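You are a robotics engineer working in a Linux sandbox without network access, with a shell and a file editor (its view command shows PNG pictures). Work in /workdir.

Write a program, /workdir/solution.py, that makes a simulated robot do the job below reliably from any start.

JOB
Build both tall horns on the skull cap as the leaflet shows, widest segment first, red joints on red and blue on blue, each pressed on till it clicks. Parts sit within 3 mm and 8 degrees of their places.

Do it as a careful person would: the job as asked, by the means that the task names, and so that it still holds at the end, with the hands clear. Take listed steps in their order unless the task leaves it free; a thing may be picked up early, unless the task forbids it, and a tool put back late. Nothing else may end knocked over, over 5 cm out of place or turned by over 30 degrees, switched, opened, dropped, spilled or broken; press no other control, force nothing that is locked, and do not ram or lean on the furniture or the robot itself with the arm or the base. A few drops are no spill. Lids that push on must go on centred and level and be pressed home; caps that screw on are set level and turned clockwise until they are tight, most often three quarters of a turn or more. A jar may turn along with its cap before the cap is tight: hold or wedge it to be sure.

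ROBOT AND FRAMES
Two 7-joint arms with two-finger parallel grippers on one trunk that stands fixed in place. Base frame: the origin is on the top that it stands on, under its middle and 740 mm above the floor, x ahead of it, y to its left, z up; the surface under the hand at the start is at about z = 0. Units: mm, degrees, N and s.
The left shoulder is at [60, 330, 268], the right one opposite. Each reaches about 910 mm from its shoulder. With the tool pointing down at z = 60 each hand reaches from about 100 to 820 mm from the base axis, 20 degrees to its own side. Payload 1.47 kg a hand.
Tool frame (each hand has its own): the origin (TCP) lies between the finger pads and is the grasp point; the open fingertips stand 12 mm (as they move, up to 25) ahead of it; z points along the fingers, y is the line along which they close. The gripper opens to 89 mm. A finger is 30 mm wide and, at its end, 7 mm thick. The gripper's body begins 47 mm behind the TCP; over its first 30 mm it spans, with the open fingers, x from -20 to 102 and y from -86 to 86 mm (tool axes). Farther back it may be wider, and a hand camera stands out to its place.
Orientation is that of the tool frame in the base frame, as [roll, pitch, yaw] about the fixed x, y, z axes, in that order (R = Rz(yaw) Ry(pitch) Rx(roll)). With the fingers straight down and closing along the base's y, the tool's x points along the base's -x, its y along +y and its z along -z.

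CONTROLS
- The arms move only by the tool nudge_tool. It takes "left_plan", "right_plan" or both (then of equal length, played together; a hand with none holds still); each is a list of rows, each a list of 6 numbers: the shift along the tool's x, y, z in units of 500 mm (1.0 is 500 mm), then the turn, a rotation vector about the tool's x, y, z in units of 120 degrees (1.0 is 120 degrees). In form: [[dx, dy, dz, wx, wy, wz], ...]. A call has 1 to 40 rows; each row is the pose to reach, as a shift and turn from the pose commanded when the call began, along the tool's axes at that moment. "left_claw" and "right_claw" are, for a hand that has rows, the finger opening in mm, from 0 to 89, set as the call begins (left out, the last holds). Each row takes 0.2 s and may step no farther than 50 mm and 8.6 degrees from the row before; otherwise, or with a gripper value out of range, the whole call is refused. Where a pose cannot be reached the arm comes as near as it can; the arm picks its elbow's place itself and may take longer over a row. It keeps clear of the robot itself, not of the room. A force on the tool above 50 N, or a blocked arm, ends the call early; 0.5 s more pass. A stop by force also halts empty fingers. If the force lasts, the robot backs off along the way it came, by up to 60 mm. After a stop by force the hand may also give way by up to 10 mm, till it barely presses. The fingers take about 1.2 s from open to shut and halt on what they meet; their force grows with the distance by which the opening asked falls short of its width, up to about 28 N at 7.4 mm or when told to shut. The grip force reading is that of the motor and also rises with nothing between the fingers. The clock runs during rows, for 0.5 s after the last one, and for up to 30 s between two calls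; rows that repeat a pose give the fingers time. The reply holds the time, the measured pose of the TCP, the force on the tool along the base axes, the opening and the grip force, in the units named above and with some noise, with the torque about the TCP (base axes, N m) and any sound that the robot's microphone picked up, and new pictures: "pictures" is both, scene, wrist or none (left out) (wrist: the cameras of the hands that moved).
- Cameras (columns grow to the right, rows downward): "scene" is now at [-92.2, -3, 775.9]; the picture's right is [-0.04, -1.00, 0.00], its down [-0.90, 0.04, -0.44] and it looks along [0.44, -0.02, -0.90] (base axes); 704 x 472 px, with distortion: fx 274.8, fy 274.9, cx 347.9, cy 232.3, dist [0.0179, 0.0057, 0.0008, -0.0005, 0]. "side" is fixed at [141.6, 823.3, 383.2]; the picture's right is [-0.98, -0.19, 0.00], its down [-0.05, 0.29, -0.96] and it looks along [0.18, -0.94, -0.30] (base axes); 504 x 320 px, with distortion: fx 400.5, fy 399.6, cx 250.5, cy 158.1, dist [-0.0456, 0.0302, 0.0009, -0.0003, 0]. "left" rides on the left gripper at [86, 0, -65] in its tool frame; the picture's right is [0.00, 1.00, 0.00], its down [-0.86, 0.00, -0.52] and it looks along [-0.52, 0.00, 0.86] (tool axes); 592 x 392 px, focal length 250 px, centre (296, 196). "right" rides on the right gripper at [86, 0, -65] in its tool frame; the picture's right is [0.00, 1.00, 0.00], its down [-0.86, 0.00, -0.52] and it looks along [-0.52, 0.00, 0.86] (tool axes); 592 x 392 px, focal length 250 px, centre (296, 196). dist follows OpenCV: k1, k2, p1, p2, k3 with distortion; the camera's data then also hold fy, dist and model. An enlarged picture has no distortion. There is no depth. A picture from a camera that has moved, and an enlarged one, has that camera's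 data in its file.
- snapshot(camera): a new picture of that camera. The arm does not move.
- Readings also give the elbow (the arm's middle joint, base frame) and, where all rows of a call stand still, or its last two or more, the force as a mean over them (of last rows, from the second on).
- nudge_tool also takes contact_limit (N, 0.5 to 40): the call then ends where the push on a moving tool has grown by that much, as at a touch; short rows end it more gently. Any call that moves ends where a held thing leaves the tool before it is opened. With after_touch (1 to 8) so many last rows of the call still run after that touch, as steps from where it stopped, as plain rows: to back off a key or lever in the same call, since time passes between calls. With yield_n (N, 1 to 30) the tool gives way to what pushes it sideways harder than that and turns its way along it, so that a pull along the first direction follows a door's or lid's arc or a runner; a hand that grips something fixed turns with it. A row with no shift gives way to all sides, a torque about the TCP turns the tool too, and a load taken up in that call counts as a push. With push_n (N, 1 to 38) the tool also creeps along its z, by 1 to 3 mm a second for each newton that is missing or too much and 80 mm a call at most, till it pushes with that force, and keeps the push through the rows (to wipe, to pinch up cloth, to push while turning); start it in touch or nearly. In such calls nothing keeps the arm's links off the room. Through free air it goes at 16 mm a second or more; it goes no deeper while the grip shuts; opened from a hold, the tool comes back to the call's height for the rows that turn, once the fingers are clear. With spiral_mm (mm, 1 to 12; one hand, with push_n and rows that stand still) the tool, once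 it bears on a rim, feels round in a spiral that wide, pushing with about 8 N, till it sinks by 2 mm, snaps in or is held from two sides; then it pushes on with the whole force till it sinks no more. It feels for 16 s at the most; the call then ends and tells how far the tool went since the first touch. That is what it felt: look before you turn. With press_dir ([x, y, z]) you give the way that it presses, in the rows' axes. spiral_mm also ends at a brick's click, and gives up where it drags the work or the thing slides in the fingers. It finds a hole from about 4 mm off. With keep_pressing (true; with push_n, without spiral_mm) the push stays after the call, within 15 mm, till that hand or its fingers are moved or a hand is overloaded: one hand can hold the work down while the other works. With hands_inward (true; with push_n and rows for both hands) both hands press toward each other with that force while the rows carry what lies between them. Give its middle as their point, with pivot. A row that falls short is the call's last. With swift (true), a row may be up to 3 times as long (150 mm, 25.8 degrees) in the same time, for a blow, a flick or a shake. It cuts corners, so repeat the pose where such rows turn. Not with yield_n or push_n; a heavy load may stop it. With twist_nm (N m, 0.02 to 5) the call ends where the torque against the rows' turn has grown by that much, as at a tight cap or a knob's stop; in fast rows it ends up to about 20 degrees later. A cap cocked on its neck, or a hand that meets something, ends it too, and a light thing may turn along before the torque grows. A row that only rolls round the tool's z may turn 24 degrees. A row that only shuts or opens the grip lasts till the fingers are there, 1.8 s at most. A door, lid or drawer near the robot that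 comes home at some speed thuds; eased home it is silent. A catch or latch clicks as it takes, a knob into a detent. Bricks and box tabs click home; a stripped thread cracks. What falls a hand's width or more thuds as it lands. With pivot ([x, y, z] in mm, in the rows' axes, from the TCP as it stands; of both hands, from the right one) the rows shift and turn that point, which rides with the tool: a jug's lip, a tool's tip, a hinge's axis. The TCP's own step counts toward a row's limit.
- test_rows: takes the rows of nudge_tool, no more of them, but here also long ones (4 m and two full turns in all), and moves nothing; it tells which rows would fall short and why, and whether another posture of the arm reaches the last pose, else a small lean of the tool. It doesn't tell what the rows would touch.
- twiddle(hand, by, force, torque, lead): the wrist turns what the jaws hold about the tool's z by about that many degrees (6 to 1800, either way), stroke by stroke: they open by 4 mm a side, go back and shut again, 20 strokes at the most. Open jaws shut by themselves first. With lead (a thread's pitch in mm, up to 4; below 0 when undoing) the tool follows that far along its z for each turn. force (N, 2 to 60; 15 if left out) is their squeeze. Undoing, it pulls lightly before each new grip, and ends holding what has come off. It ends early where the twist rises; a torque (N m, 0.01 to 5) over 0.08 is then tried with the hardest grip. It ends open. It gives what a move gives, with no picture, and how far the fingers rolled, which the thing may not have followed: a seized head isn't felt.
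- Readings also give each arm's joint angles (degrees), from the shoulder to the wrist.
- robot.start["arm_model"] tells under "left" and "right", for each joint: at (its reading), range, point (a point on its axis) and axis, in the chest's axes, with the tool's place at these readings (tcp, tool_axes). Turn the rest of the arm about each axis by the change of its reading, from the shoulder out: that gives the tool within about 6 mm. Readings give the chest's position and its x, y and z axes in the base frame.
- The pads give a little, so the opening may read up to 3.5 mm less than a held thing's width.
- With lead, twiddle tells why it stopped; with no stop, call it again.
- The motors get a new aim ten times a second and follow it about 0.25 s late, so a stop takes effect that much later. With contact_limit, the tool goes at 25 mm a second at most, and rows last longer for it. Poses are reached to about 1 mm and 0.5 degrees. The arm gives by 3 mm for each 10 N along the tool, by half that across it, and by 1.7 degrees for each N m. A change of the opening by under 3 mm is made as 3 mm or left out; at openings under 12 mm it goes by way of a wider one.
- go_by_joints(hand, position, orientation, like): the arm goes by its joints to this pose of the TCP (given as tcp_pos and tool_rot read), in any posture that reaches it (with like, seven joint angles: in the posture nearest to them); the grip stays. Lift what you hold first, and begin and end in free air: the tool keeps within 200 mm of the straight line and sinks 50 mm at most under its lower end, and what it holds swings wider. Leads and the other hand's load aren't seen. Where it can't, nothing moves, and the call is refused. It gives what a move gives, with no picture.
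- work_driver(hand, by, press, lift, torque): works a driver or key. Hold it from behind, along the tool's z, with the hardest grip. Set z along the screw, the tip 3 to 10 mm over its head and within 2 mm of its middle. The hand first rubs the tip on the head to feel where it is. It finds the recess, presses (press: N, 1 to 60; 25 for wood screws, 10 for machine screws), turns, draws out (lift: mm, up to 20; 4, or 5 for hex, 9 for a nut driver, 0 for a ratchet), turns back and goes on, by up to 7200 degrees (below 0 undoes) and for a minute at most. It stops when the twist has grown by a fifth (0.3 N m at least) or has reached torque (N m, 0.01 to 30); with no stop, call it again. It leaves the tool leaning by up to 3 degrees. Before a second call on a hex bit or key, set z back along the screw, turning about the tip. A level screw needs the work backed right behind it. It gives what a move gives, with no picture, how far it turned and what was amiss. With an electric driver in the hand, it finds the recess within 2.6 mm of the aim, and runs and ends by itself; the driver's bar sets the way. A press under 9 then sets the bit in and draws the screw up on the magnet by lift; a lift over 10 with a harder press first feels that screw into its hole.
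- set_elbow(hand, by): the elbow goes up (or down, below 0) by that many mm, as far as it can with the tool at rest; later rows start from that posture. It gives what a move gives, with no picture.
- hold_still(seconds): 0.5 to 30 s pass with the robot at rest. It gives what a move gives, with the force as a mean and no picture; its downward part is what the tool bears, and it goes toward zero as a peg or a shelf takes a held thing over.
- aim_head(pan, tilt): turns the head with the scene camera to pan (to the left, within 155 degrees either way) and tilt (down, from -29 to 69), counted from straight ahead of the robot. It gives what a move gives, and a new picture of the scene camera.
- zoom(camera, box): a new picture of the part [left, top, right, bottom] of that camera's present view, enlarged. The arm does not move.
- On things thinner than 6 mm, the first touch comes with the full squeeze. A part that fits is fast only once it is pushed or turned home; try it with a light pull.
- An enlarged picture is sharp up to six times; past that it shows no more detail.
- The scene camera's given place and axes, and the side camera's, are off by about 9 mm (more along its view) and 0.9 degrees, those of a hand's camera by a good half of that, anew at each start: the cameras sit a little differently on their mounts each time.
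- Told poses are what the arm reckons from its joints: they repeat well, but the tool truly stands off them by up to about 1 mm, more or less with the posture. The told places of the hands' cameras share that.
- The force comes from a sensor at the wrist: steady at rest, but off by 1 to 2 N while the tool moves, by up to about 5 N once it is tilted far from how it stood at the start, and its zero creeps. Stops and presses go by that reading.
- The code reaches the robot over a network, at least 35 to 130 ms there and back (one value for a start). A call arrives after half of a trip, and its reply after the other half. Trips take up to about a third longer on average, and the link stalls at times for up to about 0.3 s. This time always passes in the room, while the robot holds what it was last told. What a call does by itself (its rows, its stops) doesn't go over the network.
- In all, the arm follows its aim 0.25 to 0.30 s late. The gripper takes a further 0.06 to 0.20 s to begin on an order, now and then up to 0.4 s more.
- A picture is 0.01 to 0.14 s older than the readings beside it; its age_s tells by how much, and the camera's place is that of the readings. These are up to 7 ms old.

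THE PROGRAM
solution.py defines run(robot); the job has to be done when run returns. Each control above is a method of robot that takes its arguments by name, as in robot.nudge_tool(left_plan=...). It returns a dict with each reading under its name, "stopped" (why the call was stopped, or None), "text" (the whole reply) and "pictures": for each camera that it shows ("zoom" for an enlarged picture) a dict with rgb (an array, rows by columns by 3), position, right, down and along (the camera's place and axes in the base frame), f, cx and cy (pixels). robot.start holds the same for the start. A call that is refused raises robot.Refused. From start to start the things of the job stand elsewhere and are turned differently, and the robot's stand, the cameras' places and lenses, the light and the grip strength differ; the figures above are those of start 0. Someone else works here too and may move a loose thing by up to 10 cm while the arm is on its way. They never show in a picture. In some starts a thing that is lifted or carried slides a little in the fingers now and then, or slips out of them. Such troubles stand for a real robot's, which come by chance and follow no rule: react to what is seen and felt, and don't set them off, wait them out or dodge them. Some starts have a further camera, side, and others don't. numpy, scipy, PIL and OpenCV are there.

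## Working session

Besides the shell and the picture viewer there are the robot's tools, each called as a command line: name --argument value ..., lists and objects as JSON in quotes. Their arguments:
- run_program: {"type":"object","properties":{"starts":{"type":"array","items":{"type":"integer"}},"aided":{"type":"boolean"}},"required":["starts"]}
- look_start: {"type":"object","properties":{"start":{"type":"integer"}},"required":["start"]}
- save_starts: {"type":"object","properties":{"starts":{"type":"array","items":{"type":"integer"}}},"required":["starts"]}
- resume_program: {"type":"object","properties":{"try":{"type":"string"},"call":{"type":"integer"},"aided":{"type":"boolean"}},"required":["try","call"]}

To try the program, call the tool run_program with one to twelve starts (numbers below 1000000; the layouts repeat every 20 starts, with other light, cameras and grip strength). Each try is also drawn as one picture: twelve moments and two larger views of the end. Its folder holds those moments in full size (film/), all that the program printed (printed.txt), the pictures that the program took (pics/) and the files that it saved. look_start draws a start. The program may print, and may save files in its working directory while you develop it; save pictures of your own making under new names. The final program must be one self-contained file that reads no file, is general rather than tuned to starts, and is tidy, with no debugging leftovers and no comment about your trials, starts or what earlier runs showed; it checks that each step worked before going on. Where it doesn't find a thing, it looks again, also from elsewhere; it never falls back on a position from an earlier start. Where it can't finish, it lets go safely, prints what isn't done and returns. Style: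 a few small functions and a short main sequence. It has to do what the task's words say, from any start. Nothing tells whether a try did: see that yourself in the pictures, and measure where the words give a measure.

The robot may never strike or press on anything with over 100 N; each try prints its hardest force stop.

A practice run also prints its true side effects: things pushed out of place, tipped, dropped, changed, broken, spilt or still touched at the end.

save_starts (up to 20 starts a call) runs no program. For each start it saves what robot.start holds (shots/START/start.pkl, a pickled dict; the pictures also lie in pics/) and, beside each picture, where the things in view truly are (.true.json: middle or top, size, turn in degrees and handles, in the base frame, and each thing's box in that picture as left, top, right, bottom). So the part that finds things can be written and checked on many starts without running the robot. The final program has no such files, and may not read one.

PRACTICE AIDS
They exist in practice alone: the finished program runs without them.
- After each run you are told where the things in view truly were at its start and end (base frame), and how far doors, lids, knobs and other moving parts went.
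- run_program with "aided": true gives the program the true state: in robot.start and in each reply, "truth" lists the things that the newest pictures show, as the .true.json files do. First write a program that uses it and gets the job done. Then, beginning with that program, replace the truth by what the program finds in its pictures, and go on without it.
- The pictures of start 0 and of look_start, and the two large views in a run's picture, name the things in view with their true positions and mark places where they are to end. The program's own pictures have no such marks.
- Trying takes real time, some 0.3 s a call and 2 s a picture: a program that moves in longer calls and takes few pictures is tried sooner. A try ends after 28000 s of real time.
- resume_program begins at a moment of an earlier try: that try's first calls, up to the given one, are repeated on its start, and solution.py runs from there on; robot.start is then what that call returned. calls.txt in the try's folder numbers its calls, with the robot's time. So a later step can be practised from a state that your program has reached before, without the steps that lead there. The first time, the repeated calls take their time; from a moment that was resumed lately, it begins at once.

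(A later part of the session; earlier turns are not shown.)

run_program --starts '[214,215,216,217,218,219,200,201,203,204]' --aided false

```text
start 214: the program ran to its end; ended at 1116 s after 679 calls; force stops 0; side effects: none; picture: runs/060_start214/film.png
truly, at the start (base frame, mm): red-jointed horn segment middle [365.0, 230.0, 27.0], turned -81.0 degrees; red-jointed horn segment middle [274.0, 281.0, 27.0], turned -62.0 degrees; red-jointed horn segment middle [194.0, 164.0, 27.0], turned -71.0 degrees; red-jointed horn segment middle [363.0, 320.0, 26.0], turned -109.0 degrees; red-jointed horn segment middle [195.0, 254.0, 26.0], turned -104.0 degrees; red-jointed horn segment middle [361.0, 144.0, 26.0], turned -64.0 degrees; red-jointed horn tip middle [283.0, 183.0, 36.0], turned -125.0 degrees; blue-jointed horn segment middle [275.0, -300.0, 27.0], turned -67.0 degrees; blue-jointed horn segment middle [361.0, -161.0, 27.0], turned -69.0 degrees; blue-jointed horn segment middle [361.0, -339.0, 27.0], turned -92.0 degrees; blue-jointed horn segment middle [278.0, -210.0, 26.0], turned -104.0 degrees; blue-jointed horn segment middle [366.0, -255.0, 26.0], turned -105.0 degrees; blue-jointed horn segment middle [194.0, -274.0, 26.0], turned -107.0 degrees; blue-jointed horn tip middle [200.0, -181.0, 36.0], turned -94.0 degrees; tall horn leaflet middle [552.0, -79.0, 133.0], turned -88.0 degrees; skull cap middle [260.0, -10.0, 37.0], turned -90.0 degrees
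truly, at the end (base frame, mm): red-jointed horn segment middle [261.0, 36.0, 73.0], turned -91.0 degrees; red-jointed horn segment middle [262.0, 39.0, 100.0], turned -88.0 degrees; red-jointed horn segment middle [264.0, 46.0, 127.0], turned -90.0 degrees; red-jointed horn segment middle [269.0, 57.0, 153.0], turned -90.0 degrees; red-jointed horn segment middle [274.0, 70.0, 180.0], turned -91.0 degrees; red-jointed horn segment middle [282.0, 80.0, 207.0], turned -91.0 degrees; red-jointed horn tip middle [292.0, 87.0, 244.0], turned -89.0 degrees; blue-jointed horn segment middle [261.0, -57.0, 73.0], turned -91.0 degrees; blue-jointed horn segment middle [262.0, -60.0, 100.0], turned -92.0 degrees; blue-jointed horn segment middle [264.0, -67.0, 127.0], turned -90.0 degrees; blue-jointed horn segment middle [269.0, -78.0, 153.0], turned -90.0 degrees; blue-jointed horn segment middle [274.0, -91.0, 180.0], turned -90.0 degrees; blue-jointed horn segment middle [281.0, -101.0, 207.0], turned -87.0 degrees; blue-jointed horn tip middle [292.0, -108.0, 244.0], turned -91.0 degrees; bath lid middle [296.0, 500.0, 42.0], turned -90.0 degrees
blue segment 2: it slipped out of the fingers; beginning anew
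red segment 5: it is not where it was seen; beginning anew
Both horns are built; every part has clicked.
calls 678 clock 1115.9

start 215: the program ran to its end; ended at 1029 s after 649 calls; force stops 0; side effects: none; picture: runs/060_start215/film.png
truly, at the start (base frame, mm): red-jointed horn segment middle [365.0, 230.0, 27.0], turned -81.0 degrees; red-jointed horn segment middle [274.0, 281.0, 27.0], turned -62.0 degrees; red-jointed horn segment middle [194.0, 164.0, 27.0], turned -71.0 degrees; red-jointed horn segment middle [363.0, 320.0, 26.0], turned -109.0 degrees; red-jointed horn segment middle [195.0, 254.0, 26.0], turned -104.0 degrees; red-jointed horn segment middle [361.0, 144.0, 26.0], turned -64.0 degrees; red-jointed horn tip middle [283.0, 183.0, 36.0], turned -125.0 degrees; blue-jointed horn segment middle [275.0, -300.0, 27.0], turned -67.0 degrees; blue-jointed horn segment middle [361.0, -161.0, 27.0], turned -69.0 degrees; blue-jointed horn segment middle [361.0, -339.0, 27.0], turned -92.0 degrees; blue-jointed horn segment middle [278.0, -210.0, 26.0], turned -104.0 degrees; blue-jointed horn segment middle [366.0, -255.0, 26.0], turned -105.0 degrees; blue-jointed horn segment middle [194.0, -274.0, 26.0], turned -107.0 degrees; blue-jointed horn tip middle [200.0, -181.0, 36.0], turned -94.0 degrees; tall horn leaflet middle [557.0, 12.0, 133.0], turned -90.0 degrees; skull cap middle [260.0, -10.0, 37.0], turned -90.0 degrees
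truly, at the end (base frame, mm): red-jointed horn segment middle [261.0, 36.0, 73.0], turned -90.0 degrees; red-jointed horn segment middle [262.0, 39.0, 100.0], turned -89.0 degrees; red-jointed horn segment middle [265.0, 46.0, 127.0], turned -91.0 degrees; red-jointed horn segment middle [269.0, 57.0, 153.0], turned -89.0 degrees; red-jointed horn segment middle [274.0, 70.0, 180.0], turned -89.0 degrees; red-jointed horn segment middle [281.0, 81.0, 207.0], turned -90.0 degrees; red-jointed horn tip middle [292.0, 88.0, 244.0], turned -90.0 degrees; blue-jointed horn segment middle [261.0, -57.0, 73.0], turned -91.0 degrees; blue-jointed horn segment middle [262.0, -60.0, 100.0], turned -91.0 degrees; blue-jointed horn segment middle [265.0, -67.0, 127.0], turned -90.0 degrees; blue-jointed horn segment middle [269.0, -78.0, 153.0], turned -89.0 degrees; blue-jointed horn segment middle [275.0, -91.0, 180.0], turned -90.0 degrees; blue-jointed horn segment middle [282.0, -101.0, 207.0], turned -90.0 degrees; blue-jointed horn tip middle [293.0, -109.0, 244.0], turned -91.0 degrees; bath lid middle [296.0, 500.0, 42.0], turned -90.0 degrees
red segment 1: it slipped out of the fingers; beginning anew
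Both horns are built; every part has clicked.
calls 649 clock 1029.4

start 216: the program ran to its end; ended at 961 s after 641 calls; force stops 0; side effects: none; picture: runs/060_start216/film.png
truly, at the start (base frame, mm): red-jointed horn segment middle [365.0, 230.0, 27.0], turned -81.0 degrees; red-jointed horn segment middle [274.0, 281.0, 27.0], turned -62.0 degrees; red-jointed horn segment middle [194.0, 164.0, 27.0], turned -71.0 degrees; red-jointed horn segment middle [363.0, 320.0, 26.0], turned -109.0 degrees; red-jointed horn segment middle [195.0, 254.0, 26.0], turned -104.0 degrees; red-jointed horn segment middle [361.0, 144.0, 26.0], turned -64.0 degrees; red-jointed horn tip middle [283.0, 183.0, 36.0], turned -125.0 degrees; blue-jointed horn segment middle [275.0, -300.0, 27.0], turned -67.0 degrees; blue-jointed horn segment middle [361.0, -161.0, 27.0], turned -69.0 degrees; blue-jointed horn segment middle [361.0, -339.0, 27.0], turned -92.0 degrees; blue-jointed horn segment middle [278.0, -210.0, 26.0], turned -104.0 degrees; blue-jointed horn segment middle [366.0, -255.0, 26.0], turned -105.0 degrees; blue-jointed horn segment middle [194.0, -274.0, 26.0], turned -107.0 degrees; blue-jointed horn tip middle [200.0, -181.0, 36.0], turned -94.0 degrees; tall horn leaflet middle [552.0, -117.0, 133.0], turned -90.0 degrees; skull cap middle [260.0, -10.0, 37.0], turned -90.0 degrees
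truly, at the end (base frame, mm): red-jointed horn segment middle [262.0, 36.0, 73.0], turned -90.0 degrees; red-jointed horn segment middle [262.0, 40.0, 100.0], turned -89.0 degrees; red-jointed horn segment middle [265.0, 47.0, 127.0], turned -91.0 degrees; red-jointed horn segment middle [270.0, 58.0, 153.0], turned -90.0 degrees; red-jointed horn segment middle [275.0, 70.0, 180.0], turned -89.0 degrees; red-jointed horn segment middle [282.0, 81.0, 207.0], turned -90.0 degrees; red-jointed horn tip middle [293.0, 88.0, 244.0], turned -89.0 degrees; blue-jointed horn segment middle [262.0, -56.0, 73.0], turned -90.0 degrees; blue-jointed horn segment middle [262.0, -59.0, 100.0], turned -92.0 degrees; blue-jointed horn segment middle [265.0, -67.0, 127.0], turned -90.0 degrees; blue-jointed horn segment middle [269.0, -77.0, 153.0], turned -90.0 degrees; blue-jointed horn segment middle [275.0, -90.0, 180.0], turned -90.0 degrees; blue-jointed horn segment middle [282.0, -101.0, 207.0], turned -87.0 degrees; blue-jointed horn tip middle [293.0, -108.0, 244.0], turned -92.0 degrees; bath lid middle [296.0, 500.0, 42.0], turned -90.0 degrees
Both horns are built; every part has clicked.
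calls 641 clock 960.5

start 217: the program ran to its end; ended at 1144 s after 687 calls; force stops 0; side effects: none; picture: runs/060_start217/film.png
truly, at the start (base frame, mm): red-jointed horn segment middle [365.0, 230.0, 27.0], turned -81.0 degrees; red-jointed horn segment middle [274.0, 281.0, 27.0], turned -62.0 degrees; red-jointed horn segment middle [194.0, 164.0, 27.0], turned -71.0 degrees; red-jointed horn segment middle [363.0, 320.0, 26.0], turned -109.0 degrees; red-jointed horn segment middle [195.0, 254.0, 26.0], turned -104.0 degrees; red-jointed horn segment middle [361.0, 144.0, 26.0], turned -64.0 degrees; red-jointed horn tip middle [283.0, 183.0, 36.0], turned -125.0 degrees; blue-jointed horn segment middle [275.0, -300.0, 27.0], turned -67.0 degrees; blue-jointed horn segment middle [361.0, -161.0, 27.0], turned -69.0 degrees; blue-jointed horn segment middle [361.0, -339.0, 27.0], turned -92.0 degrees; blue-jointed horn segment middle [278.0, -210.0, 26.0], turned -104.0 degrees; blue-jointed horn segment middle [366.0, -255.0, 26.0], turned -105.0 degrees; blue-jointed horn segment middle [194.0, -274.0, 26.0], turned -107.0 degrees; blue-jointed horn tip middle [200.0, -181.0, 36.0], turned -94.0 degrees; tall horn leaflet middle [554.0, -69.0, 133.0], turned -91.0 degrees; skull cap middle [260.0, -10.0, 37.0], turned -90.0 degrees
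truly, at the end (base frame, mm): red-jointed horn segment middle [261.0, 36.0, 73.0], turned -90.0 degrees; red-jointed horn segment middle [262.0, 39.0, 100.0], turned -88.0 degrees; red-jointed horn segment middle [265.0, 47.0, 127.0], turned -89.0 degrees; red-jointed horn segment middle [269.0, 58.0, 153.0], turned -90.0 degrees; red-jointed horn segment middle [275.0, 70.0, 180.0], turned -90.0 degrees; red-jointed horn segment middle [282.0, 81.0, 207.0], turned -89.0 degrees; red-jointed horn tip middle [292.0, 88.0, 244.0], turned -89.0 degrees; blue-jointed horn segment middle [262.0, -56.0, 73.0], turned -91.0 degrees; blue-jointed horn segment middle [262.0, -60.0, 100.0], turned -92.0 degrees; blue-jointed horn segment middle [265.0, -67.0, 127.0], turned -91.0 degrees; blue-jointed horn segment middle [269.0, -78.0, 153.0], turned -90.0 degrees; blue-jointed horn segment middle [275.0, -90.0, 180.0], turned -90.0 degrees; blue-jointed horn segment middle [282.0, -101.0, 207.0], turned -89.0 degrees; blue-jointed horn tip middle [293.0, -108.0, 244.0], turned -90.0 degrees; bath lid middle [296.0, 500.0, 42.0], turned -90.0 degrees
blue segment 5: it slipped out of the fingers; beginning anew
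blue tip: it is not where it was seen; beginning anew
Both horns are built; every part has clicked.
calls 685 clock 1144.0

start 218: the program ran to its end; ended at 1079 s after 675 calls; force stops 0; side effects: none; picture: runs/060_start218/film.png
truly, at the start (base frame, mm): red-jointed horn segment middle [365.0, 230.0, 27.0], turned -81.0 degrees; red-jointed horn segment middle [274.0, 281.0, 27.0], turned -62.0 degrees; red-jointed horn segment middle [194.0, 164.0, 27.0], turned -71.0 degrees; red-jointed horn segment middle [363.0, 320.0, 26.0], turned -109.0 degrees; red-jointed horn segment middle [195.0, 254.0, 26.0], turned -104.0 degrees; red-jointed horn segment middle [361.0, 144.0, 26.0], turned -64.0 degrees; red-jointed horn tip middle [283.0, 183.0, 36.0], turned -125.0 degrees; blue-jointed horn segment middle [275.0, -300.0, 27.0], turned -67.0 degrees; blue-jointed horn segment middle [361.0, -161.0, 27.0], turned -69.0 degrees; blue-jointed horn segment middle [361.0, -339.0, 27.0], turned -92.0 degrees; blue-jointed horn segment middle [278.0, -210.0, 26.0], turned -104.0 degrees; blue-jointed horn segment middle [366.0, -255.0, 26.0], turned -105.0 degrees; blue-jointed horn segment middle [194.0, -274.0, 26.0], turned -107.0 degrees; blue-jointed horn tip middle [200.0, -181.0, 36.0], turned -94.0 degrees; tall horn leaflet middle [554.0, -9.0, 133.0], turned -90.0 degrees; skull cap middle [260.0, -10.0, 37.0], turned -90.0 degrees
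truly, at the end (base frame, mm): red-jointed horn segment middle [262.0, 36.0, 73.0], turned -88.0 degrees; red-jointed horn segment middle [262.0, 39.0, 100.0], turned -90.0 degrees; red-jointed horn segment middle [265.0, 46.0, 127.0], turned -90.0 degrees; red-jointed horn segment middle [269.0, 57.0, 153.0], turned -90.0 degrees; red-jointed horn segment middle [275.0, 70.0, 180.0], turned -90.0 degrees; red-jointed horn segment middle [282.0, 81.0, 207.0], turned -89.0 degrees; red-jointed horn tip middle [293.0, 88.0, 244.0], turned -90.0 degrees; blue-jointed horn segment middle [262.0, -57.0, 73.0], turned -92.0 degrees; blue-jointed horn segment middle [262.0, -60.0, 100.0], turned -92.0 degrees; blue-jointed horn segment middle [265.0, -67.0, 127.0], turned -91.0 degrees; blue-jointed horn segment middle [269.0, -78.0, 153.0], turned -92.0 degrees; blue-jointed horn segment middle [274.0, -91.0, 180.0], turned -90.0 degrees; blue-jointed horn segment middle [282.0, -102.0, 207.0], turned -90.0 degrees; blue-jointed horn tip middle [292.0, -109.0, 244.0], turned -91.0 degrees; bath lid middle [296.0, 500.0, 42.0], turned -90.0 degrees
Both horns are built; every part has clicked.
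calls 675 clock 1079.1

start 219: the program ran to its end; ended at 923 s after 601 calls; force stops 0; side effects: none; picture: runs/060_start219/film.png
truly, at the start (base frame, mm): red-jointed horn segment middle [365.0, 230.0, 27.0], turned -81.0 degrees; red-jointed horn segment middle [274.0, 281.0, 27.0], turned -62.0 degrees; red-jointed horn segment middle [194.0, 164.0, 27.0], turned -71.0 degrees; red-jointed horn segment middle [363.0, 320.0, 26.0], turned -109.0 degrees; red-jointed horn segment middle [195.0, 254.0, 26.0], turned -104.0 degrees; red-jointed horn segment middle [361.0, 144.0, 26.0], turned -64.0 degrees; red-jointed horn tip middle [283.0, 183.0, 36.0], turned -125.0 degrees; blue-jointed horn segment middle [275.0, -300.0, 27.0], turned -67.0 degrees; blue-jointed horn segment middle [361.0, -161.0, 27.0], turned -69.0 degrees; blue-jointed horn segment middle [361.0, -339.0, 27.0], turned -92.0 degrees; blue-jointed horn segment middle [278.0, -210.0, 26.0], turned -104.0 degrees; blue-jointed horn segment middle [366.0, -255.0, 26.0], turned -105.0 degrees; blue-jointed horn segment middle [194.0, -274.0, 26.0], turned -107.0 degrees; blue-jointed horn tip middle [200.0, -181.0, 36.0], turned -94.0 degrees; tall horn leaflet middle [537.0, -12.0, 133.0], turned -91.0 degrees; skull cap middle [260.0, -10.0, 37.0], turned -90.0 degrees
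truly, at the end (base frame, mm): red-jointed horn segment middle [261.0, 36.0, 73.0], turned -89.0 degrees; red-jointed horn segment middle [262.0, 39.0, 100.0], turned -89.0 degrees; red-jointed horn segment middle [265.0, 47.0, 127.0], turned -91.0 degrees; red-jointed horn segment middle [269.0, 57.0, 153.0], turned -89.0 degrees; red-jointed horn segment middle [275.0, 70.0, 180.0], turned -90.0 degrees; red-jointed horn segment middle [282.0, 81.0, 207.0], turned -89.0 degrees; red-jointed horn tip middle [292.0, 88.0, 244.0], turned -90.0 degrees; blue-jointed horn segment middle [261.0, -56.0, 73.0], turned -91.0 degrees; blue-jointed horn segment middle [262.0, -60.0, 100.0], turned -91.0 degrees; blue-jointed horn segment middle [265.0, -67.0, 127.0], turned -91.0 degrees; blue-jointed horn segment middle [269.0, -78.0, 153.0], turned -90.0 degrees; blue-jointed horn segment middle [274.0, -90.0, 180.0], turned -91.0 degrees; blue-jointed horn segment middle [281.0, -101.0, 207.0], turned -89.0 degrees; blue-jointed horn tip middle [292.0, -108.0, 244.0], turned -90.0 degrees; bath lid middle [296.0, 500.0, 42.0], turned -90.0 degrees
Both horns are built; every part has clicked.
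calls 601 clock 922.7

start 200: the program ran to its end; ended at 974 s after 630 calls; force stops 0; side effects: none; picture: runs/060_start200/film.png
truly, at the start (base frame, mm): red-jointed horn segment middle [365.0, 230.0, 27.0], turned -81.0 degrees; red-jointed horn segment middle [274.0, 281.0, 27.0], turned -62.0 degrees; red-jointed horn segment middle [194.0, 164.0, 27.0], turned -71.0 degrees; red-jointed horn segment middle [363.0, 320.0, 26.0], turned -109.0 degrees; red-jointed horn segment middle [195.0, 254.0, 26.0], turned -104.0 degrees; red-jointed horn segment middle [361.0, 144.0, 26.0], turned -64.0 degrees; red-jointed horn tip middle [283.0, 183.0, 36.0], turned -125.0 degrees; blue-jointed horn segment middle [275.0, -300.0, 27.0], turned -67.0 degrees; blue-jointed horn segment middle [361.0, -161.0, 27.0], turned -69.0 degrees; blue-jointed horn segment middle [361.0, -339.0, 27.0], turned -92.0 degrees; blue-jointed horn segment middle [278.0, -210.0, 26.0], turned -104.0 degrees; blue-jointed horn segment middle [366.0, -255.0, 26.0], turned -105.0 degrees; blue-jointed horn segment middle [194.0, -274.0, 26.0], turned -107.0 degrees; blue-jointed horn tip middle [200.0, -181.0, 36.0], turned -94.0 degrees; tall horn leaflet middle [543.0, -53.0, 133.0], turned -96.0 degrees; skull cap middle [260.0, -10.0, 37.0], turned -90.0 degrees
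truly, at the end (base frame, mm): red-jointed horn segment middle [261.0, 36.0, 73.0], turned -90.0 degrees; red-jointed horn segment middle [262.0, 39.0, 100.0], turned -89.0 degrees; red-jointed horn segment middle [265.0, 47.0, 127.0], turned -91.0 degrees; red-jointed horn segment middle [269.0, 58.0, 153.0], turned -90.0 degrees; red-jointed horn segment middle [275.0, 70.0, 180.0], turned -92.0 degrees; red-jointed horn segment middle [282.0, 81.0, 207.0], turned -89.0 degrees; red-jointed horn tip middle [293.0, 88.0, 244.0], turned -89.0 degrees; blue-jointed horn segment middle [261.0, -56.0, 73.0], turned -91.0 degrees; blue-jointed horn segment middle [262.0, -60.0, 100.0], turned -91.0 degrees; blue-jointed horn segment middle [265.0, -67.0, 127.0], turned -91.0 degrees; blue-jointed horn segment middle [269.0, -78.0, 153.0], turned -90.0 degrees; blue-jointed horn segment middle [275.0, -90.0, 180.0], turned -90.0 degrees; blue-jointed horn segment middle [282.0, -101.0, 207.0], turned -90.0 degrees; blue-jointed horn tip middle [292.0, -108.0, 244.0], turned -91.0 degrees; bath lid middle [296.0, 500.0, 42.0], turned -90.0 degrees
Both horns are built; every part has clicked.
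calls 630 clock 973.5

start 201: the program ran to its end; ended at 1133 s after 720 calls; force stops 0; side effects: none; picture: runs/060_start201/film.png
truly, at the start (base frame, mm): red-jointed horn segment middle [365.0, 230.0, 27.0], turned -81.0 degrees; red-jointed horn segment middle [274.0, 281.0, 27.0], turned -62.0 degrees; red-jointed horn segment middle [194.0, 164.0, 27.0], turned -71.0 degrees; red-jointed horn segment middle [363.0, 319.0, 26.0], turned -109.0 degrees; red-jointed horn segment middle [195.0, 254.0, 26.0], turned -104.0 degrees; red-jointed horn segment middle [361.0, 144.0, 26.0], turned -64.0 degrees; red-jointed horn tip middle [283.0, 183.0, 36.0], turned -125.0 degrees; blue-jointed horn segment middle [275.0, -300.0, 27.0], turned -68.0 degrees; blue-jointed horn segment middle [361.0, -161.0, 27.0], turned -69.0 degrees; blue-jointed horn segment middle [361.0, -339.0, 27.0], turned -92.0 degrees; blue-jointed horn segment middle [278.0, -210.0, 26.0], turned -104.0 degrees; blue-jointed horn segment middle [366.0, -255.0, 26.0], turned -106.0 degrees; blue-jointed horn segment middle [193.0, -274.0, 26.0], turned -107.0 degrees; blue-jointed horn tip middle [200.0, -181.0, 36.0], turned -94.0 degrees; tall horn leaflet middle [544.0, -72.0, 133.0], turned -86.0 degrees; skull cap middle [260.0, -10.0, 37.0], turned -90.0 degrees
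truly, at the end (base frame, mm): red-jointed horn segment middle [262.0, 32.0, 73.0], turned -90.0 degrees; red-jointed horn segment middle [263.0, 36.0, 100.0], turned -88.0 degrees; red-jointed horn segment middle [266.0, 43.0, 127.0], turned -90.0 degrees; red-jointed horn segment middle [270.0, 54.0, 153.0], turned -90.0 degrees; red-jointed horn segment middle [276.0, 66.0, 180.0], turned -90.0 degrees; red-jointed horn segment middle [283.0, 77.0, 207.0], turned -90.0 degrees; red-jointed horn tip middle [293.0, 84.0, 244.0], turned -89.0 degrees; blue-jointed horn segment middle [262.0, -60.0, 73.0], turned -90.0 degrees; blue-jointed horn segment middle [263.0, -63.0, 100.0], turned -90.0 degrees; blue-jointed horn segment middle [266.0, -71.0, 127.0], turned -90.0 degrees; blue-jointed horn segment middle [270.0, -81.0, 153.0], turned -89.0 degrees; blue-jointed horn segment middle [276.0, -94.0, 180.0], turned -91.0 degrees; blue-jointed horn segment middle [283.0, -105.0, 207.0], turned -89.0 degrees; blue-jointed horn tip middle [294.0, -112.0, 244.0], turned -90.0 degrees; bath lid middle [296.0, 500.0, 42.0], turned -90.0 degrees
blue tip: it does not go over its peg; beginning anew
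Both horns are built; every part has clicked.
calls 720 clock 1133.3

start 203: the program ran to its end; ended at 1002 s after 632 calls; force stops 0; side effects: none; picture: runs/060_start203/film.png
truly, at the start (base frame, mm): red-jointed horn segment middle [365.0, 230.0, 27.0], turned -81.0 degrees; red-jointed horn segment middle [274.0, 281.0, 27.0], turned -62.0 degrees; red-jointed horn segment middle [194.0, 164.0, 27.0], turned -71.0 degrees; red-jointed horn segment middle [363.0, 320.0, 26.0], turned -109.0 degrees; red-jointed horn segment middle [195.0, 254.0, 26.0], turned -104.0 degrees; red-jointed horn segment middle [361.0, 144.0, 26.0], turned -64.0 degrees; red-jointed horn tip middle [283.0, 183.0, 36.0], turned -125.0 degrees; blue-jointed horn segment middle [275.0, -300.0, 27.0], turned -67.0 degrees; blue-jointed horn segment middle [361.0, -161.0, 27.0], turned -69.0 degrees; blue-jointed horn segment middle [361.0, -339.0, 27.0], turned -92.0 degrees; blue-jointed horn segment middle [278.0, -210.0, 26.0], turned -104.0 degrees; blue-jointed horn segment middle [366.0, -255.0, 26.0], turned -105.0 degrees; blue-jointed horn segment middle [194.0, -274.0, 26.0], turned -107.0 degrees; blue-jointed horn tip middle [200.0, -181.0, 36.0], turned -94.0 degrees; tall horn leaflet middle [535.0, -26.0, 133.0], turned -87.0 degrees; skull cap middle [260.0, -10.0, 37.0], turned -90.0 degrees
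truly, at the end (base frame, mm): red-jointed horn segment middle [262.0, 36.0, 73.0], turned -90.0 degrees; red-jointed horn segment middle [262.0, 40.0, 100.0], turned -88.0 degrees; red-jointed horn segment middle [265.0, 47.0, 127.0], turned -90.0 degrees; red-jointed horn segment middle [269.0, 58.0, 153.0], turned -90.0 degrees; red-jointed horn segment middle [275.0, 70.0, 180.0], turned -89.0 degrees; red-jointed horn segment middle [282.0, 81.0, 207.0], turned -91.0 degrees; red-jointed horn tip middle [293.0, 88.0, 244.0], turned -90.0 degrees; blue-jointed horn segment middle [262.0, -56.0, 73.0], turned -91.0 degrees; blue-jointed horn segment middle [262.0, -59.0, 100.0], turned -92.0 degrees; blue-jointed horn segment middle [265.0, -67.0, 127.0], turned -91.0 degrees; blue-jointed horn segment middle [269.0, -78.0, 153.0], turned -90.0 degrees; blue-jointed horn segment middle [275.0, -90.0, 180.0], turned -90.0 degrees; blue-jointed horn segment middle [282.0, -101.0, 207.0], turned -89.0 degrees; blue-jointed horn tip middle [293.0, -108.0, 244.0], turned -90.0 degrees; bath lid middle [296.0, 500.0, 42.0], turned -90.0 degrees
Both horns are built; every part has clicked.
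calls 632 clock 1002.2

start 204: the program ran to its end; ended at 1940 s after 1145 calls; force stops 0; side effects: none; picture: runs/060_start204/film.png
truly, at the start (base frame, mm): red-jointed horn segment middle [365.0, 230.0, 27.0], turned -81.0 degrees; red-jointed horn segment middle [274.0, 281.0, 27.0], turned -62.0 degrees; red-jointed horn segment middle [194.0, 164.0, 27.0], turned -71.0 degrees; red-jointed horn segment middle [363.0, 319.0, 26.0], turned -109.0 degrees; red-jointed horn segment middle [195.0, 254.0, 26.0], turned -104.0 degrees; red-jointed horn segment middle [361.0, 144.0, 26.0], turned -64.0 degrees; red-jointed horn tip middle [283.0, 183.0, 36.0], turned -125.0 degrees; blue-jointed horn segment middle [275.0, -300.0, 27.0], turned -68.0 degrees; blue-jointed horn segment middle [361.0, -161.0, 27.0], turned -69.0 degrees; blue-jointed horn segment middle [361.0, -339.0, 27.0], turned -92.0 degrees; blue-jointed horn segment middle [278.0, -210.0, 26.0], turned -104.0 degrees; blue-jointed horn segment middle [366.0, -255.0, 26.0], turned -106.0 degrees; blue-jointed horn segment middle [193.0, -274.0, 26.0], turned -107.0 degrees; blue-jointed horn tip middle [200.0, -181.0, 36.0], turned -94.0 degrees; tall horn leaflet middle [546.0, 111.0, 133.0], turned -93.0 degrees; skull cap middle [260.0, -10.0, 37.0], turned -90.0 degrees
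truly, at the end (base frame, mm): red-jointed horn segment middle [263.0, 27.0, 73.0], turned -90.0 degrees; red-jointed horn segment middle [264.0, 31.0, 100.0], turned -88.0 degrees; red-jointed horn segment middle [266.0, 38.0, 127.0], turned -90.0 degrees; red-jointed horn segment middle [271.0, 49.0, 153.0], turned -91.0 degrees; red-jointed horn segment middle [276.0, 61.0, 180.0], turned -90.0 degrees; red-jointed horn segment middle [283.0, 72.0, 207.0], turned -90.0 degrees; red-jointed horn tip middle [259.0, 126.0, 10.0], turned -132.0 degrees; blue-jointed horn segment middle [262.0, -65.0, 73.0], turned -91.0 degrees; blue-jointed horn segment middle [262.0, -68.0, 100.0], turned -92.0 degrees; blue-jointed horn segment middle [265.0, -76.0, 127.0], turned -91.0 degrees; blue-jointed horn segment middle [269.0, -87.0, 153.0], turned -90.0 degrees; blue-jointed horn segment middle [275.0, -99.0, 180.0], turned -91.0 degrees; blue-jointed horn segment middle [282.0, -110.0, 207.0], turned -89.0 degrees; blue-jointed horn tip middle [310.0, -267.0, 36.0], turned -89.0 degrees; bath lid middle [296.0, 500.0, 42.0], turned -90.0 degrees
blue segment 6: it is not where it was seen; beginning anew
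red tip: it does not go over its peg; beginning anew
blue tip: it does not go over its peg; beginning anew
blue tip: the joint is not where it was; beginning anew
blue tip: the joint is not where it was; beginning anew
blue tip: the joint is not where it was; beginning anew
blue tip: the joint is not where it was; beginning anew
blue tip: the joint is not where it was; beginning anew
blue tip: the joint is not where it was; beginning anew
blue tip: the joint is not where it was; beginning anew
blue tip: the joint is not where it was; beginning anew
Stopped at the blue tip: it could not be brought to its place. Not done: blue tip.
calls 1142 clock 1940.1
```

```bash
cd /workdir && awk '/PART 6 -1/{p=1} p' runs/060_start204/notes.txt | grep -v -E "pick |locate|sighted" | cut -c1-150 | head -95
```

```text
[559] PART 6 -1 
[565] way left (0, 0, 1) [ 286.7   86.6  217.4] [   0. -180.] 
[577]   in hand [ 0.2  0.1 -0. ] [-0.   0.   0.1] 0.51 
[577]   in hand [ 0.6 -0.7 -1.1] [-0.7 -0.2  0.2] 0.60 
[581]   in hand [ 0. -0. -0.] [ 0. -0. -0.] 0.54 
[581]   in hand [ 0.4 -0.8 -0.9] [-0.5 -0.1 -0. ] 0.61 
[582] joint [ 0.3  0.3 -0. ] [ 0.  0. -0.] 0.62 
[584]   in hand [-0.   0.1 -0. ] [ 0.  0.  0.] 0.45 
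[584]   in hand [ 1.4 -2.5 -1. ] [ 0.8  0.3 -0.3] 0.55 
[586] touch [-0.2 -0.3  6.7] [-0.3 -0.2  0.2] 
[590] eased [-0.  -0.6  6.6] False 
[592] pressed [-1.1 -5.5 -4.1] False 
[594]   in hand [-0.4 -0.3  0. ] [ 0. -0. -0.] 0.23 
[594]   in hand [-0.7  1.6  9.8] [-0.1 -7.  -1.9] 0.54 
[596] touch [-0.4 -0.4  7. ] [-0.4  0.2  0.6] 
[600] eased [-0.1 -0.2  6.6] False 
[602] pressed [ 0.2 -2.8  6.6] False 
[604]   in hand [-0.  0.  0.] [-0. -0.  0.] 0.50 
[604]   in hand [ 0.  -0.1  0.2] [-0.6 -0.5  0.6] 0.53 
[606] touch [-0.3 -0.8  7. ] [ 0.   0.6  1.1] 
[610] eased [ 0.1  0.5  6.9] False 
[612] pressed [ 0.2 -2.9  6.2] False 
[612] TROUBLE it does not go over its peg 
[618] set down [ 310.3  244.6   17.9] [  0.2  93.3] [ 0.   0.4  0.3] 
[627] joint [ 0.2 -0.3 -0. ] [-0.  0.  0.] 0.49 
[632] joint [ 0.2  0.1 -0. ] [-0.  -0.  -0.2] 0.36 
[632] follow [ 0.1 -0.7  0. ] 0.05 
[636] on peg? [ 0.3  7.   6.8] 0.21 
[642] way left (54, 180) [ 313.8 -264.     9.4] [   0. -180.] 
[654]   in hand [ 0.1 -0.4  0.6] [ 0.   0.1  0. ] 0.38 
[654]   in hand [ 0.   0.3  1.9] [ 2.   0.8  0.1] 0.51 
[661] set down [ 311.1  167.8   15.8] [  0.6 -25.1] [ 1.2  0.6 -0.3] 
[671] way left (28, 45, 1) [ 310.5 -263.1    9.4] [   0. -180.] 
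[683]   in hand [ 0.6 -0.1 -0.2] [-0.1 -0.1 -0.1] 0.53 
[683]   in hand [ 0.2 -2.4  0.7] [ 0.9 -0.5 -0.3] 0.48 
[687] set down [ 309.7  257.8    9. ] [   0.   123.1] [ 0.  -0.6  0.6] 
[696] way left (0, 0, -1) [ 286.7   86.   217.4] [   0. -180.] 
[708]   in hand [ 0.2  0.   0. ] [-0. -0. -0.] 0.65 
[708]   in hand [ 0.3 -0.2  0.3] [ 0.4  0.   0.3] 0.66 
[712]   in hand [ 0. -0.  0.] [-0. -0. -0.] 0.56 
[712]   in hand [ 1.9 -2.   2.2] [-1.9 -3.9 -0.9] 0.49 
[713] joint [ 0.9 -0.4 -0. ] [-0. -0.  0.] 0.52 
[715]   in hand [-0.   0.1  0. ] [-0. -0. -0.] 0.53 
[715]   in hand [ 1.9 -2.1  2.8] [-1.3 -3.8 -0.1] 0.41 
[717] touch [-1.  -0.4  5.7] [-0.3 -1.2 -0.5] 
[722] eased [-0.3 -0.5  4.9] False 
[723] SNAP between [-0.5, -1.2, 0.2] [-7.1, 8.5, 31.6]
[724] pressed [-0.3 -2.5 -3.3] True 
[727] sits [-0.4 -0.5  0. ] [ 0.1  0.   0.2] 0.51 
[727] PART 6 1 
[736] way left (0, 0, 1) [ 286.9 -107.8  217.4] [   0. -180.] 
[748]   in hand [ 0.2  0.1 -0. ] [ 0.   0.  -0.2] 0.56 
[748]   in hand [ 0.4  0.6 -0.6] [ 0.8 -0.2 -0.3] 0.60 
[752]   in hand [-0.1 -0.  -0. ] [ 0.   0.  -0.1] 0.58 
[752]   in hand [ 0.1  0.3 -0.3] [ 0.9 -0.3 -0.2] 0.59 
[753] joint [-0.3  0.6 -0. ] [-0.  0.  0.] 0.53 
[755]   in hand [-0.  -0.1 -0. ] [ 0.   0.  -0.1] 0.53 
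[755]   in hand [ 1.3  2.1 -0.3] [-0.6 -0.1  0.1] 0.56 
[757] touch [ 0.7 -0.   6.6] [-0.2  0.   0.6] 
[763] eased [ 0.9  0.5  5.5] False 
[768] pressed [ 2.3  2.7 -4.6] False 
[770]   in hand [-1.1  0.8  0. ] [-0.  -0.   0.2] 0.19 
[770]   in hand [ 1.3  2.1  3.7] [-4.6 -4.3  2.4] 0.50 
[772] touch [ 0.2  0.3  6.4] [ 0.5 -0.1  1. ] 
[777] eased [ 0.4  0.9  6.3] False 
[787] pressed [ 6.6  4.4 -1.8] False 
[789]   in hand [ 0.2  0.8  0.1] [-0.   0.1 -0.3] 0.31 
[789]   in hand [-1.7 -3.5  5.2] [ 2.   0.4 -1.2] 0.49 
[791] touch [ 2.2  0.9  7.7] [-0.3 -0.2  0.8] 
[796] eased [ 1.9  1.   7.8] False 
[803] pressed [ 7.3  3.1  6.4] False 
[803] TROUBLE it does not go over its peg 
[809] set down [ 307.4  307.    16.6] [  0.4  51.6] [-0.1 -0.1  0. ] 
[814] follow [ 0.  0.  0.] 0.00 
[817] on peg? [-9.3  2.1  4.4] 0.29 
[824] way left (54, 180) [ 316.1 -266.3    9.4] [   0. -180.] 
[836]   in hand [ 0.2 -0.   0. ] [-0.  -0.1  0.1] 0.18 
[836]   in hand [ 1.7 -1.2  3.1] [ 1.  -6.6  2.9] 0.50 
[840] set down [ 310.3  294.1   13.9] [  0.2  48. ] [ 0.  -0.5  0.9] 
[849] way left (0, 0, -1) [ 286.9 -107.8  217.4] [   0. -180.] 
[861]   in hand [ 0.2 -0.1  0. ] [ 0. -0.  0.] 0.59 
[861]   in hand [ 0.3 -0.3 -0.5] [ 1.5 -1.3 -0.1] 0.61 
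[865]   in hand [-0.3 -0.5  0. ] [ 0. -0.  0.] 0.56 
[865]   in hand [ 0.9  0.6  1.4] [ 1.8 -3.8  0.2] 0.50 
[866] joint [ 1.1  1.8 -0. ] [-0.  0.  0.] 0.17 
[866] TROUBLE the joint is not where it was 
[871] set down [ 305.5  294.2    9.5] [   0.2  102.4] [ 0.5  0.3  0.2] 
[876] follow [ 0.  0.  0.] 0.00 
[879] on peg? [ 8.6 -0.3  0.8] 0.17 
[886] way left (0, 0, 1) [ 286.9 -107.8  217.4] [   0. -180.] 
[898]   in hand [ 0.1 -0.1 -0. ] [ 0.   0.  -0.1] 0.54 
[898]   in hand [ 0.4  0.5 -0.7] [ 0.5 -0.3 -0.5] 0.57 
[902]   in hand [-0.  0. -0.] [-0. -0. -0.] 0.58 
[902]   in hand [ 0.2  0.5 -0.5] [ 0.5 -0.4 -0.3] 0.60 
[903] joint [ 1.3  1.1  0. ] [ 0.  0. -0.] 0.14 
```

```bash
cd /workdir && awk '/PART 6 -1/{p=1} p' runs/060_start201/notes.txt | grep -v -E "pick |locate|sighted" | cut -c1-150 | head -70
```

```text
[534] PART 6 -1 
[541] way left (0, 0, -1) [ 285.6   86.9  217.1] [   0. -180.] 
[553]   in hand [-0.   0.2  0. ] [ 0.  -0.1 -0.3] 0.59 
[553]   in hand [ 0.3  0.1  0.2] [-0.4 -0.9 -0.6] 0.61 
[557]   in hand [ 0.1  0.1  0. ] [ 0.  -0.1 -0.2] 0.51 
[557]   in hand [ 0.6 -0.3  0.4] [-0.3 -1.  -0.5] 0.59 
[558] joint [ 0.  -1.1 -0. ] [-0. -0.  0.] 0.57 
[560]   in hand [ 0.  0.  0.] [ 0.  -0.  -0.2] 0.51 
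[560]   in hand [ 0.4 -0.3  0.4] [-0.3 -0.8 -0.2] 0.57 
[562] touch [-0.5 -0.1  7.1] [-0.1 -0.6  0.6] 
[567] eased [-0.7 -1.   6.5] False 
[568] SNAP between [-0.5, 0.2, 0.9] [-6.7, 12.0, 31.4]
[569] pressed [-0.7 -2.2 -2.4] True 
[572] sits [-0.1 -0.2  0. ] [ 0.  -0.   0.3] 0.53 
[572] PART 6 1 
[582] way left (0, 0, -1) [ 285.5 -106.9  217.1] [   0. -180.] 
[594]   in hand [ 0.  -0.6  0. ] [-0.  -0.1  0.2] 0.58 
[594]   in hand [ 0.2 -0.7  0.1] [ 0.2 -0.6  0.3] 0.62 
[598]   in hand [-0.  -0.1  0. ] [ 0.  -0.   0.1] 0.55 
[598]   in hand [ 2.5  4.7  5.7] [ 2.3 -4.7  0.9] 0.43 
[599] joint [ 0.5  1.7 -0. ] [ 0. -0.  0.] 0.54 
[601]   in hand [ 0.1  0.2  0. ] [ 0. -0.  0.] 0.56 
[601]   in hand [ 2.6  4.9  5.7] [ 1.5 -4.3  1. ] 0.39 
[603] touch [ 0.4  0.3  6.8] [ 0.7 -0.1  0.8] 
[609] eased [ 0.8  0.8  6.2] False 
[614] pressed [ 1.7  2.2 -3.5] False 
[616]   in hand [-0.1 -0.1  0. ] [ 0. -0.  0.] 0.20 
[616]   in hand [-0.4 -0.7  6.3] [-16.3   0.6   0.6] 0.49 
[618] touch [ 0.2  0.5  8.3] [ 0.1  0.   0.8] 
[623] eased [ 0.8  0.4  8.5] False 
[625]   in hand [ 0.2  0.2  0. ] [-0.  -0.   0.1] 0.58 
[625]   in hand [ 0.3  0.6  0.8] [-0.5  0.4 -0.9] 0.56 
[627] touch [ 0.9 -0.   8.4] [-0.3  0.6  0.6] 
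[631] eased [ 0.7  0.1  8.5] False 
[641] pressed [ 5.4  2.   4.4] False 
[641] TROUBLE it does not go over its peg 
[647] set down [ 304.5  295.3   18.3] [  0.3  91.4] [-1.8  0.4  0.2] 
[652] follow [ 0.  0.  0.] 0.00 
[655] on peg? [ 3.5  2.9  0.8] 0.19 
[662] way left (60, 180) [ 315.2 -266.6    9.1] [   0. -180.] 
[674]   in hand [-0.1  0.   0. ] [-0.1 -1.4  0.8] 0.21 
[674]   in hand [ 2.3  1.1 -1.1] [-0.7 -4.9  1.8] 0.51 
[678] set down [ 309.8  292.6   12.5] [ 0.   3.5] [-0.3 -0.2 -1.4] 
[687] way left (0, 0, 1) [ 285.5 -106.9  217.1] [   0. -180.] 
[699]   in hand [ 0.4  0.2  0. ] [ 0.  0. -0.] 0.63 
[699]   in hand [ 0.4  0.2  0.1] [ 0.5 -0.3 -0.1] 0.64 
[703]   in hand [ 0.6  1.3  0. ] [-0.  -0.   0.1] 0.47 
[703]   in hand [ 1.   1.7  0.3] [-1.  -0.   0.2] 0.59 
[704] joint [ 3.9  2.7 -0. ] [-0.  0.  0.] 0.66 
[706]   in hand [-0.  0.  0.] [ 0.   0.  -0.1] 0.57 
[706]   in hand [-0.   0.1 -0.1] [ 0.   0.2  0. ] 0.56 
[708] touch [ 0.6  0.4  7.4] [-0.3 -0.4  1.1] 
[714] eased [ 1.7  0.6  6. ] False 
[715] SNAP between [0.8, 0.6, 0.8] [-1.8, 5.9, 31.9]
[716] pressed [ 2.9  3.5 -2.1] True 
[719] sits [ 0.3  0.2  0. ] [-0.  -0.   0.8] 0.52 
```

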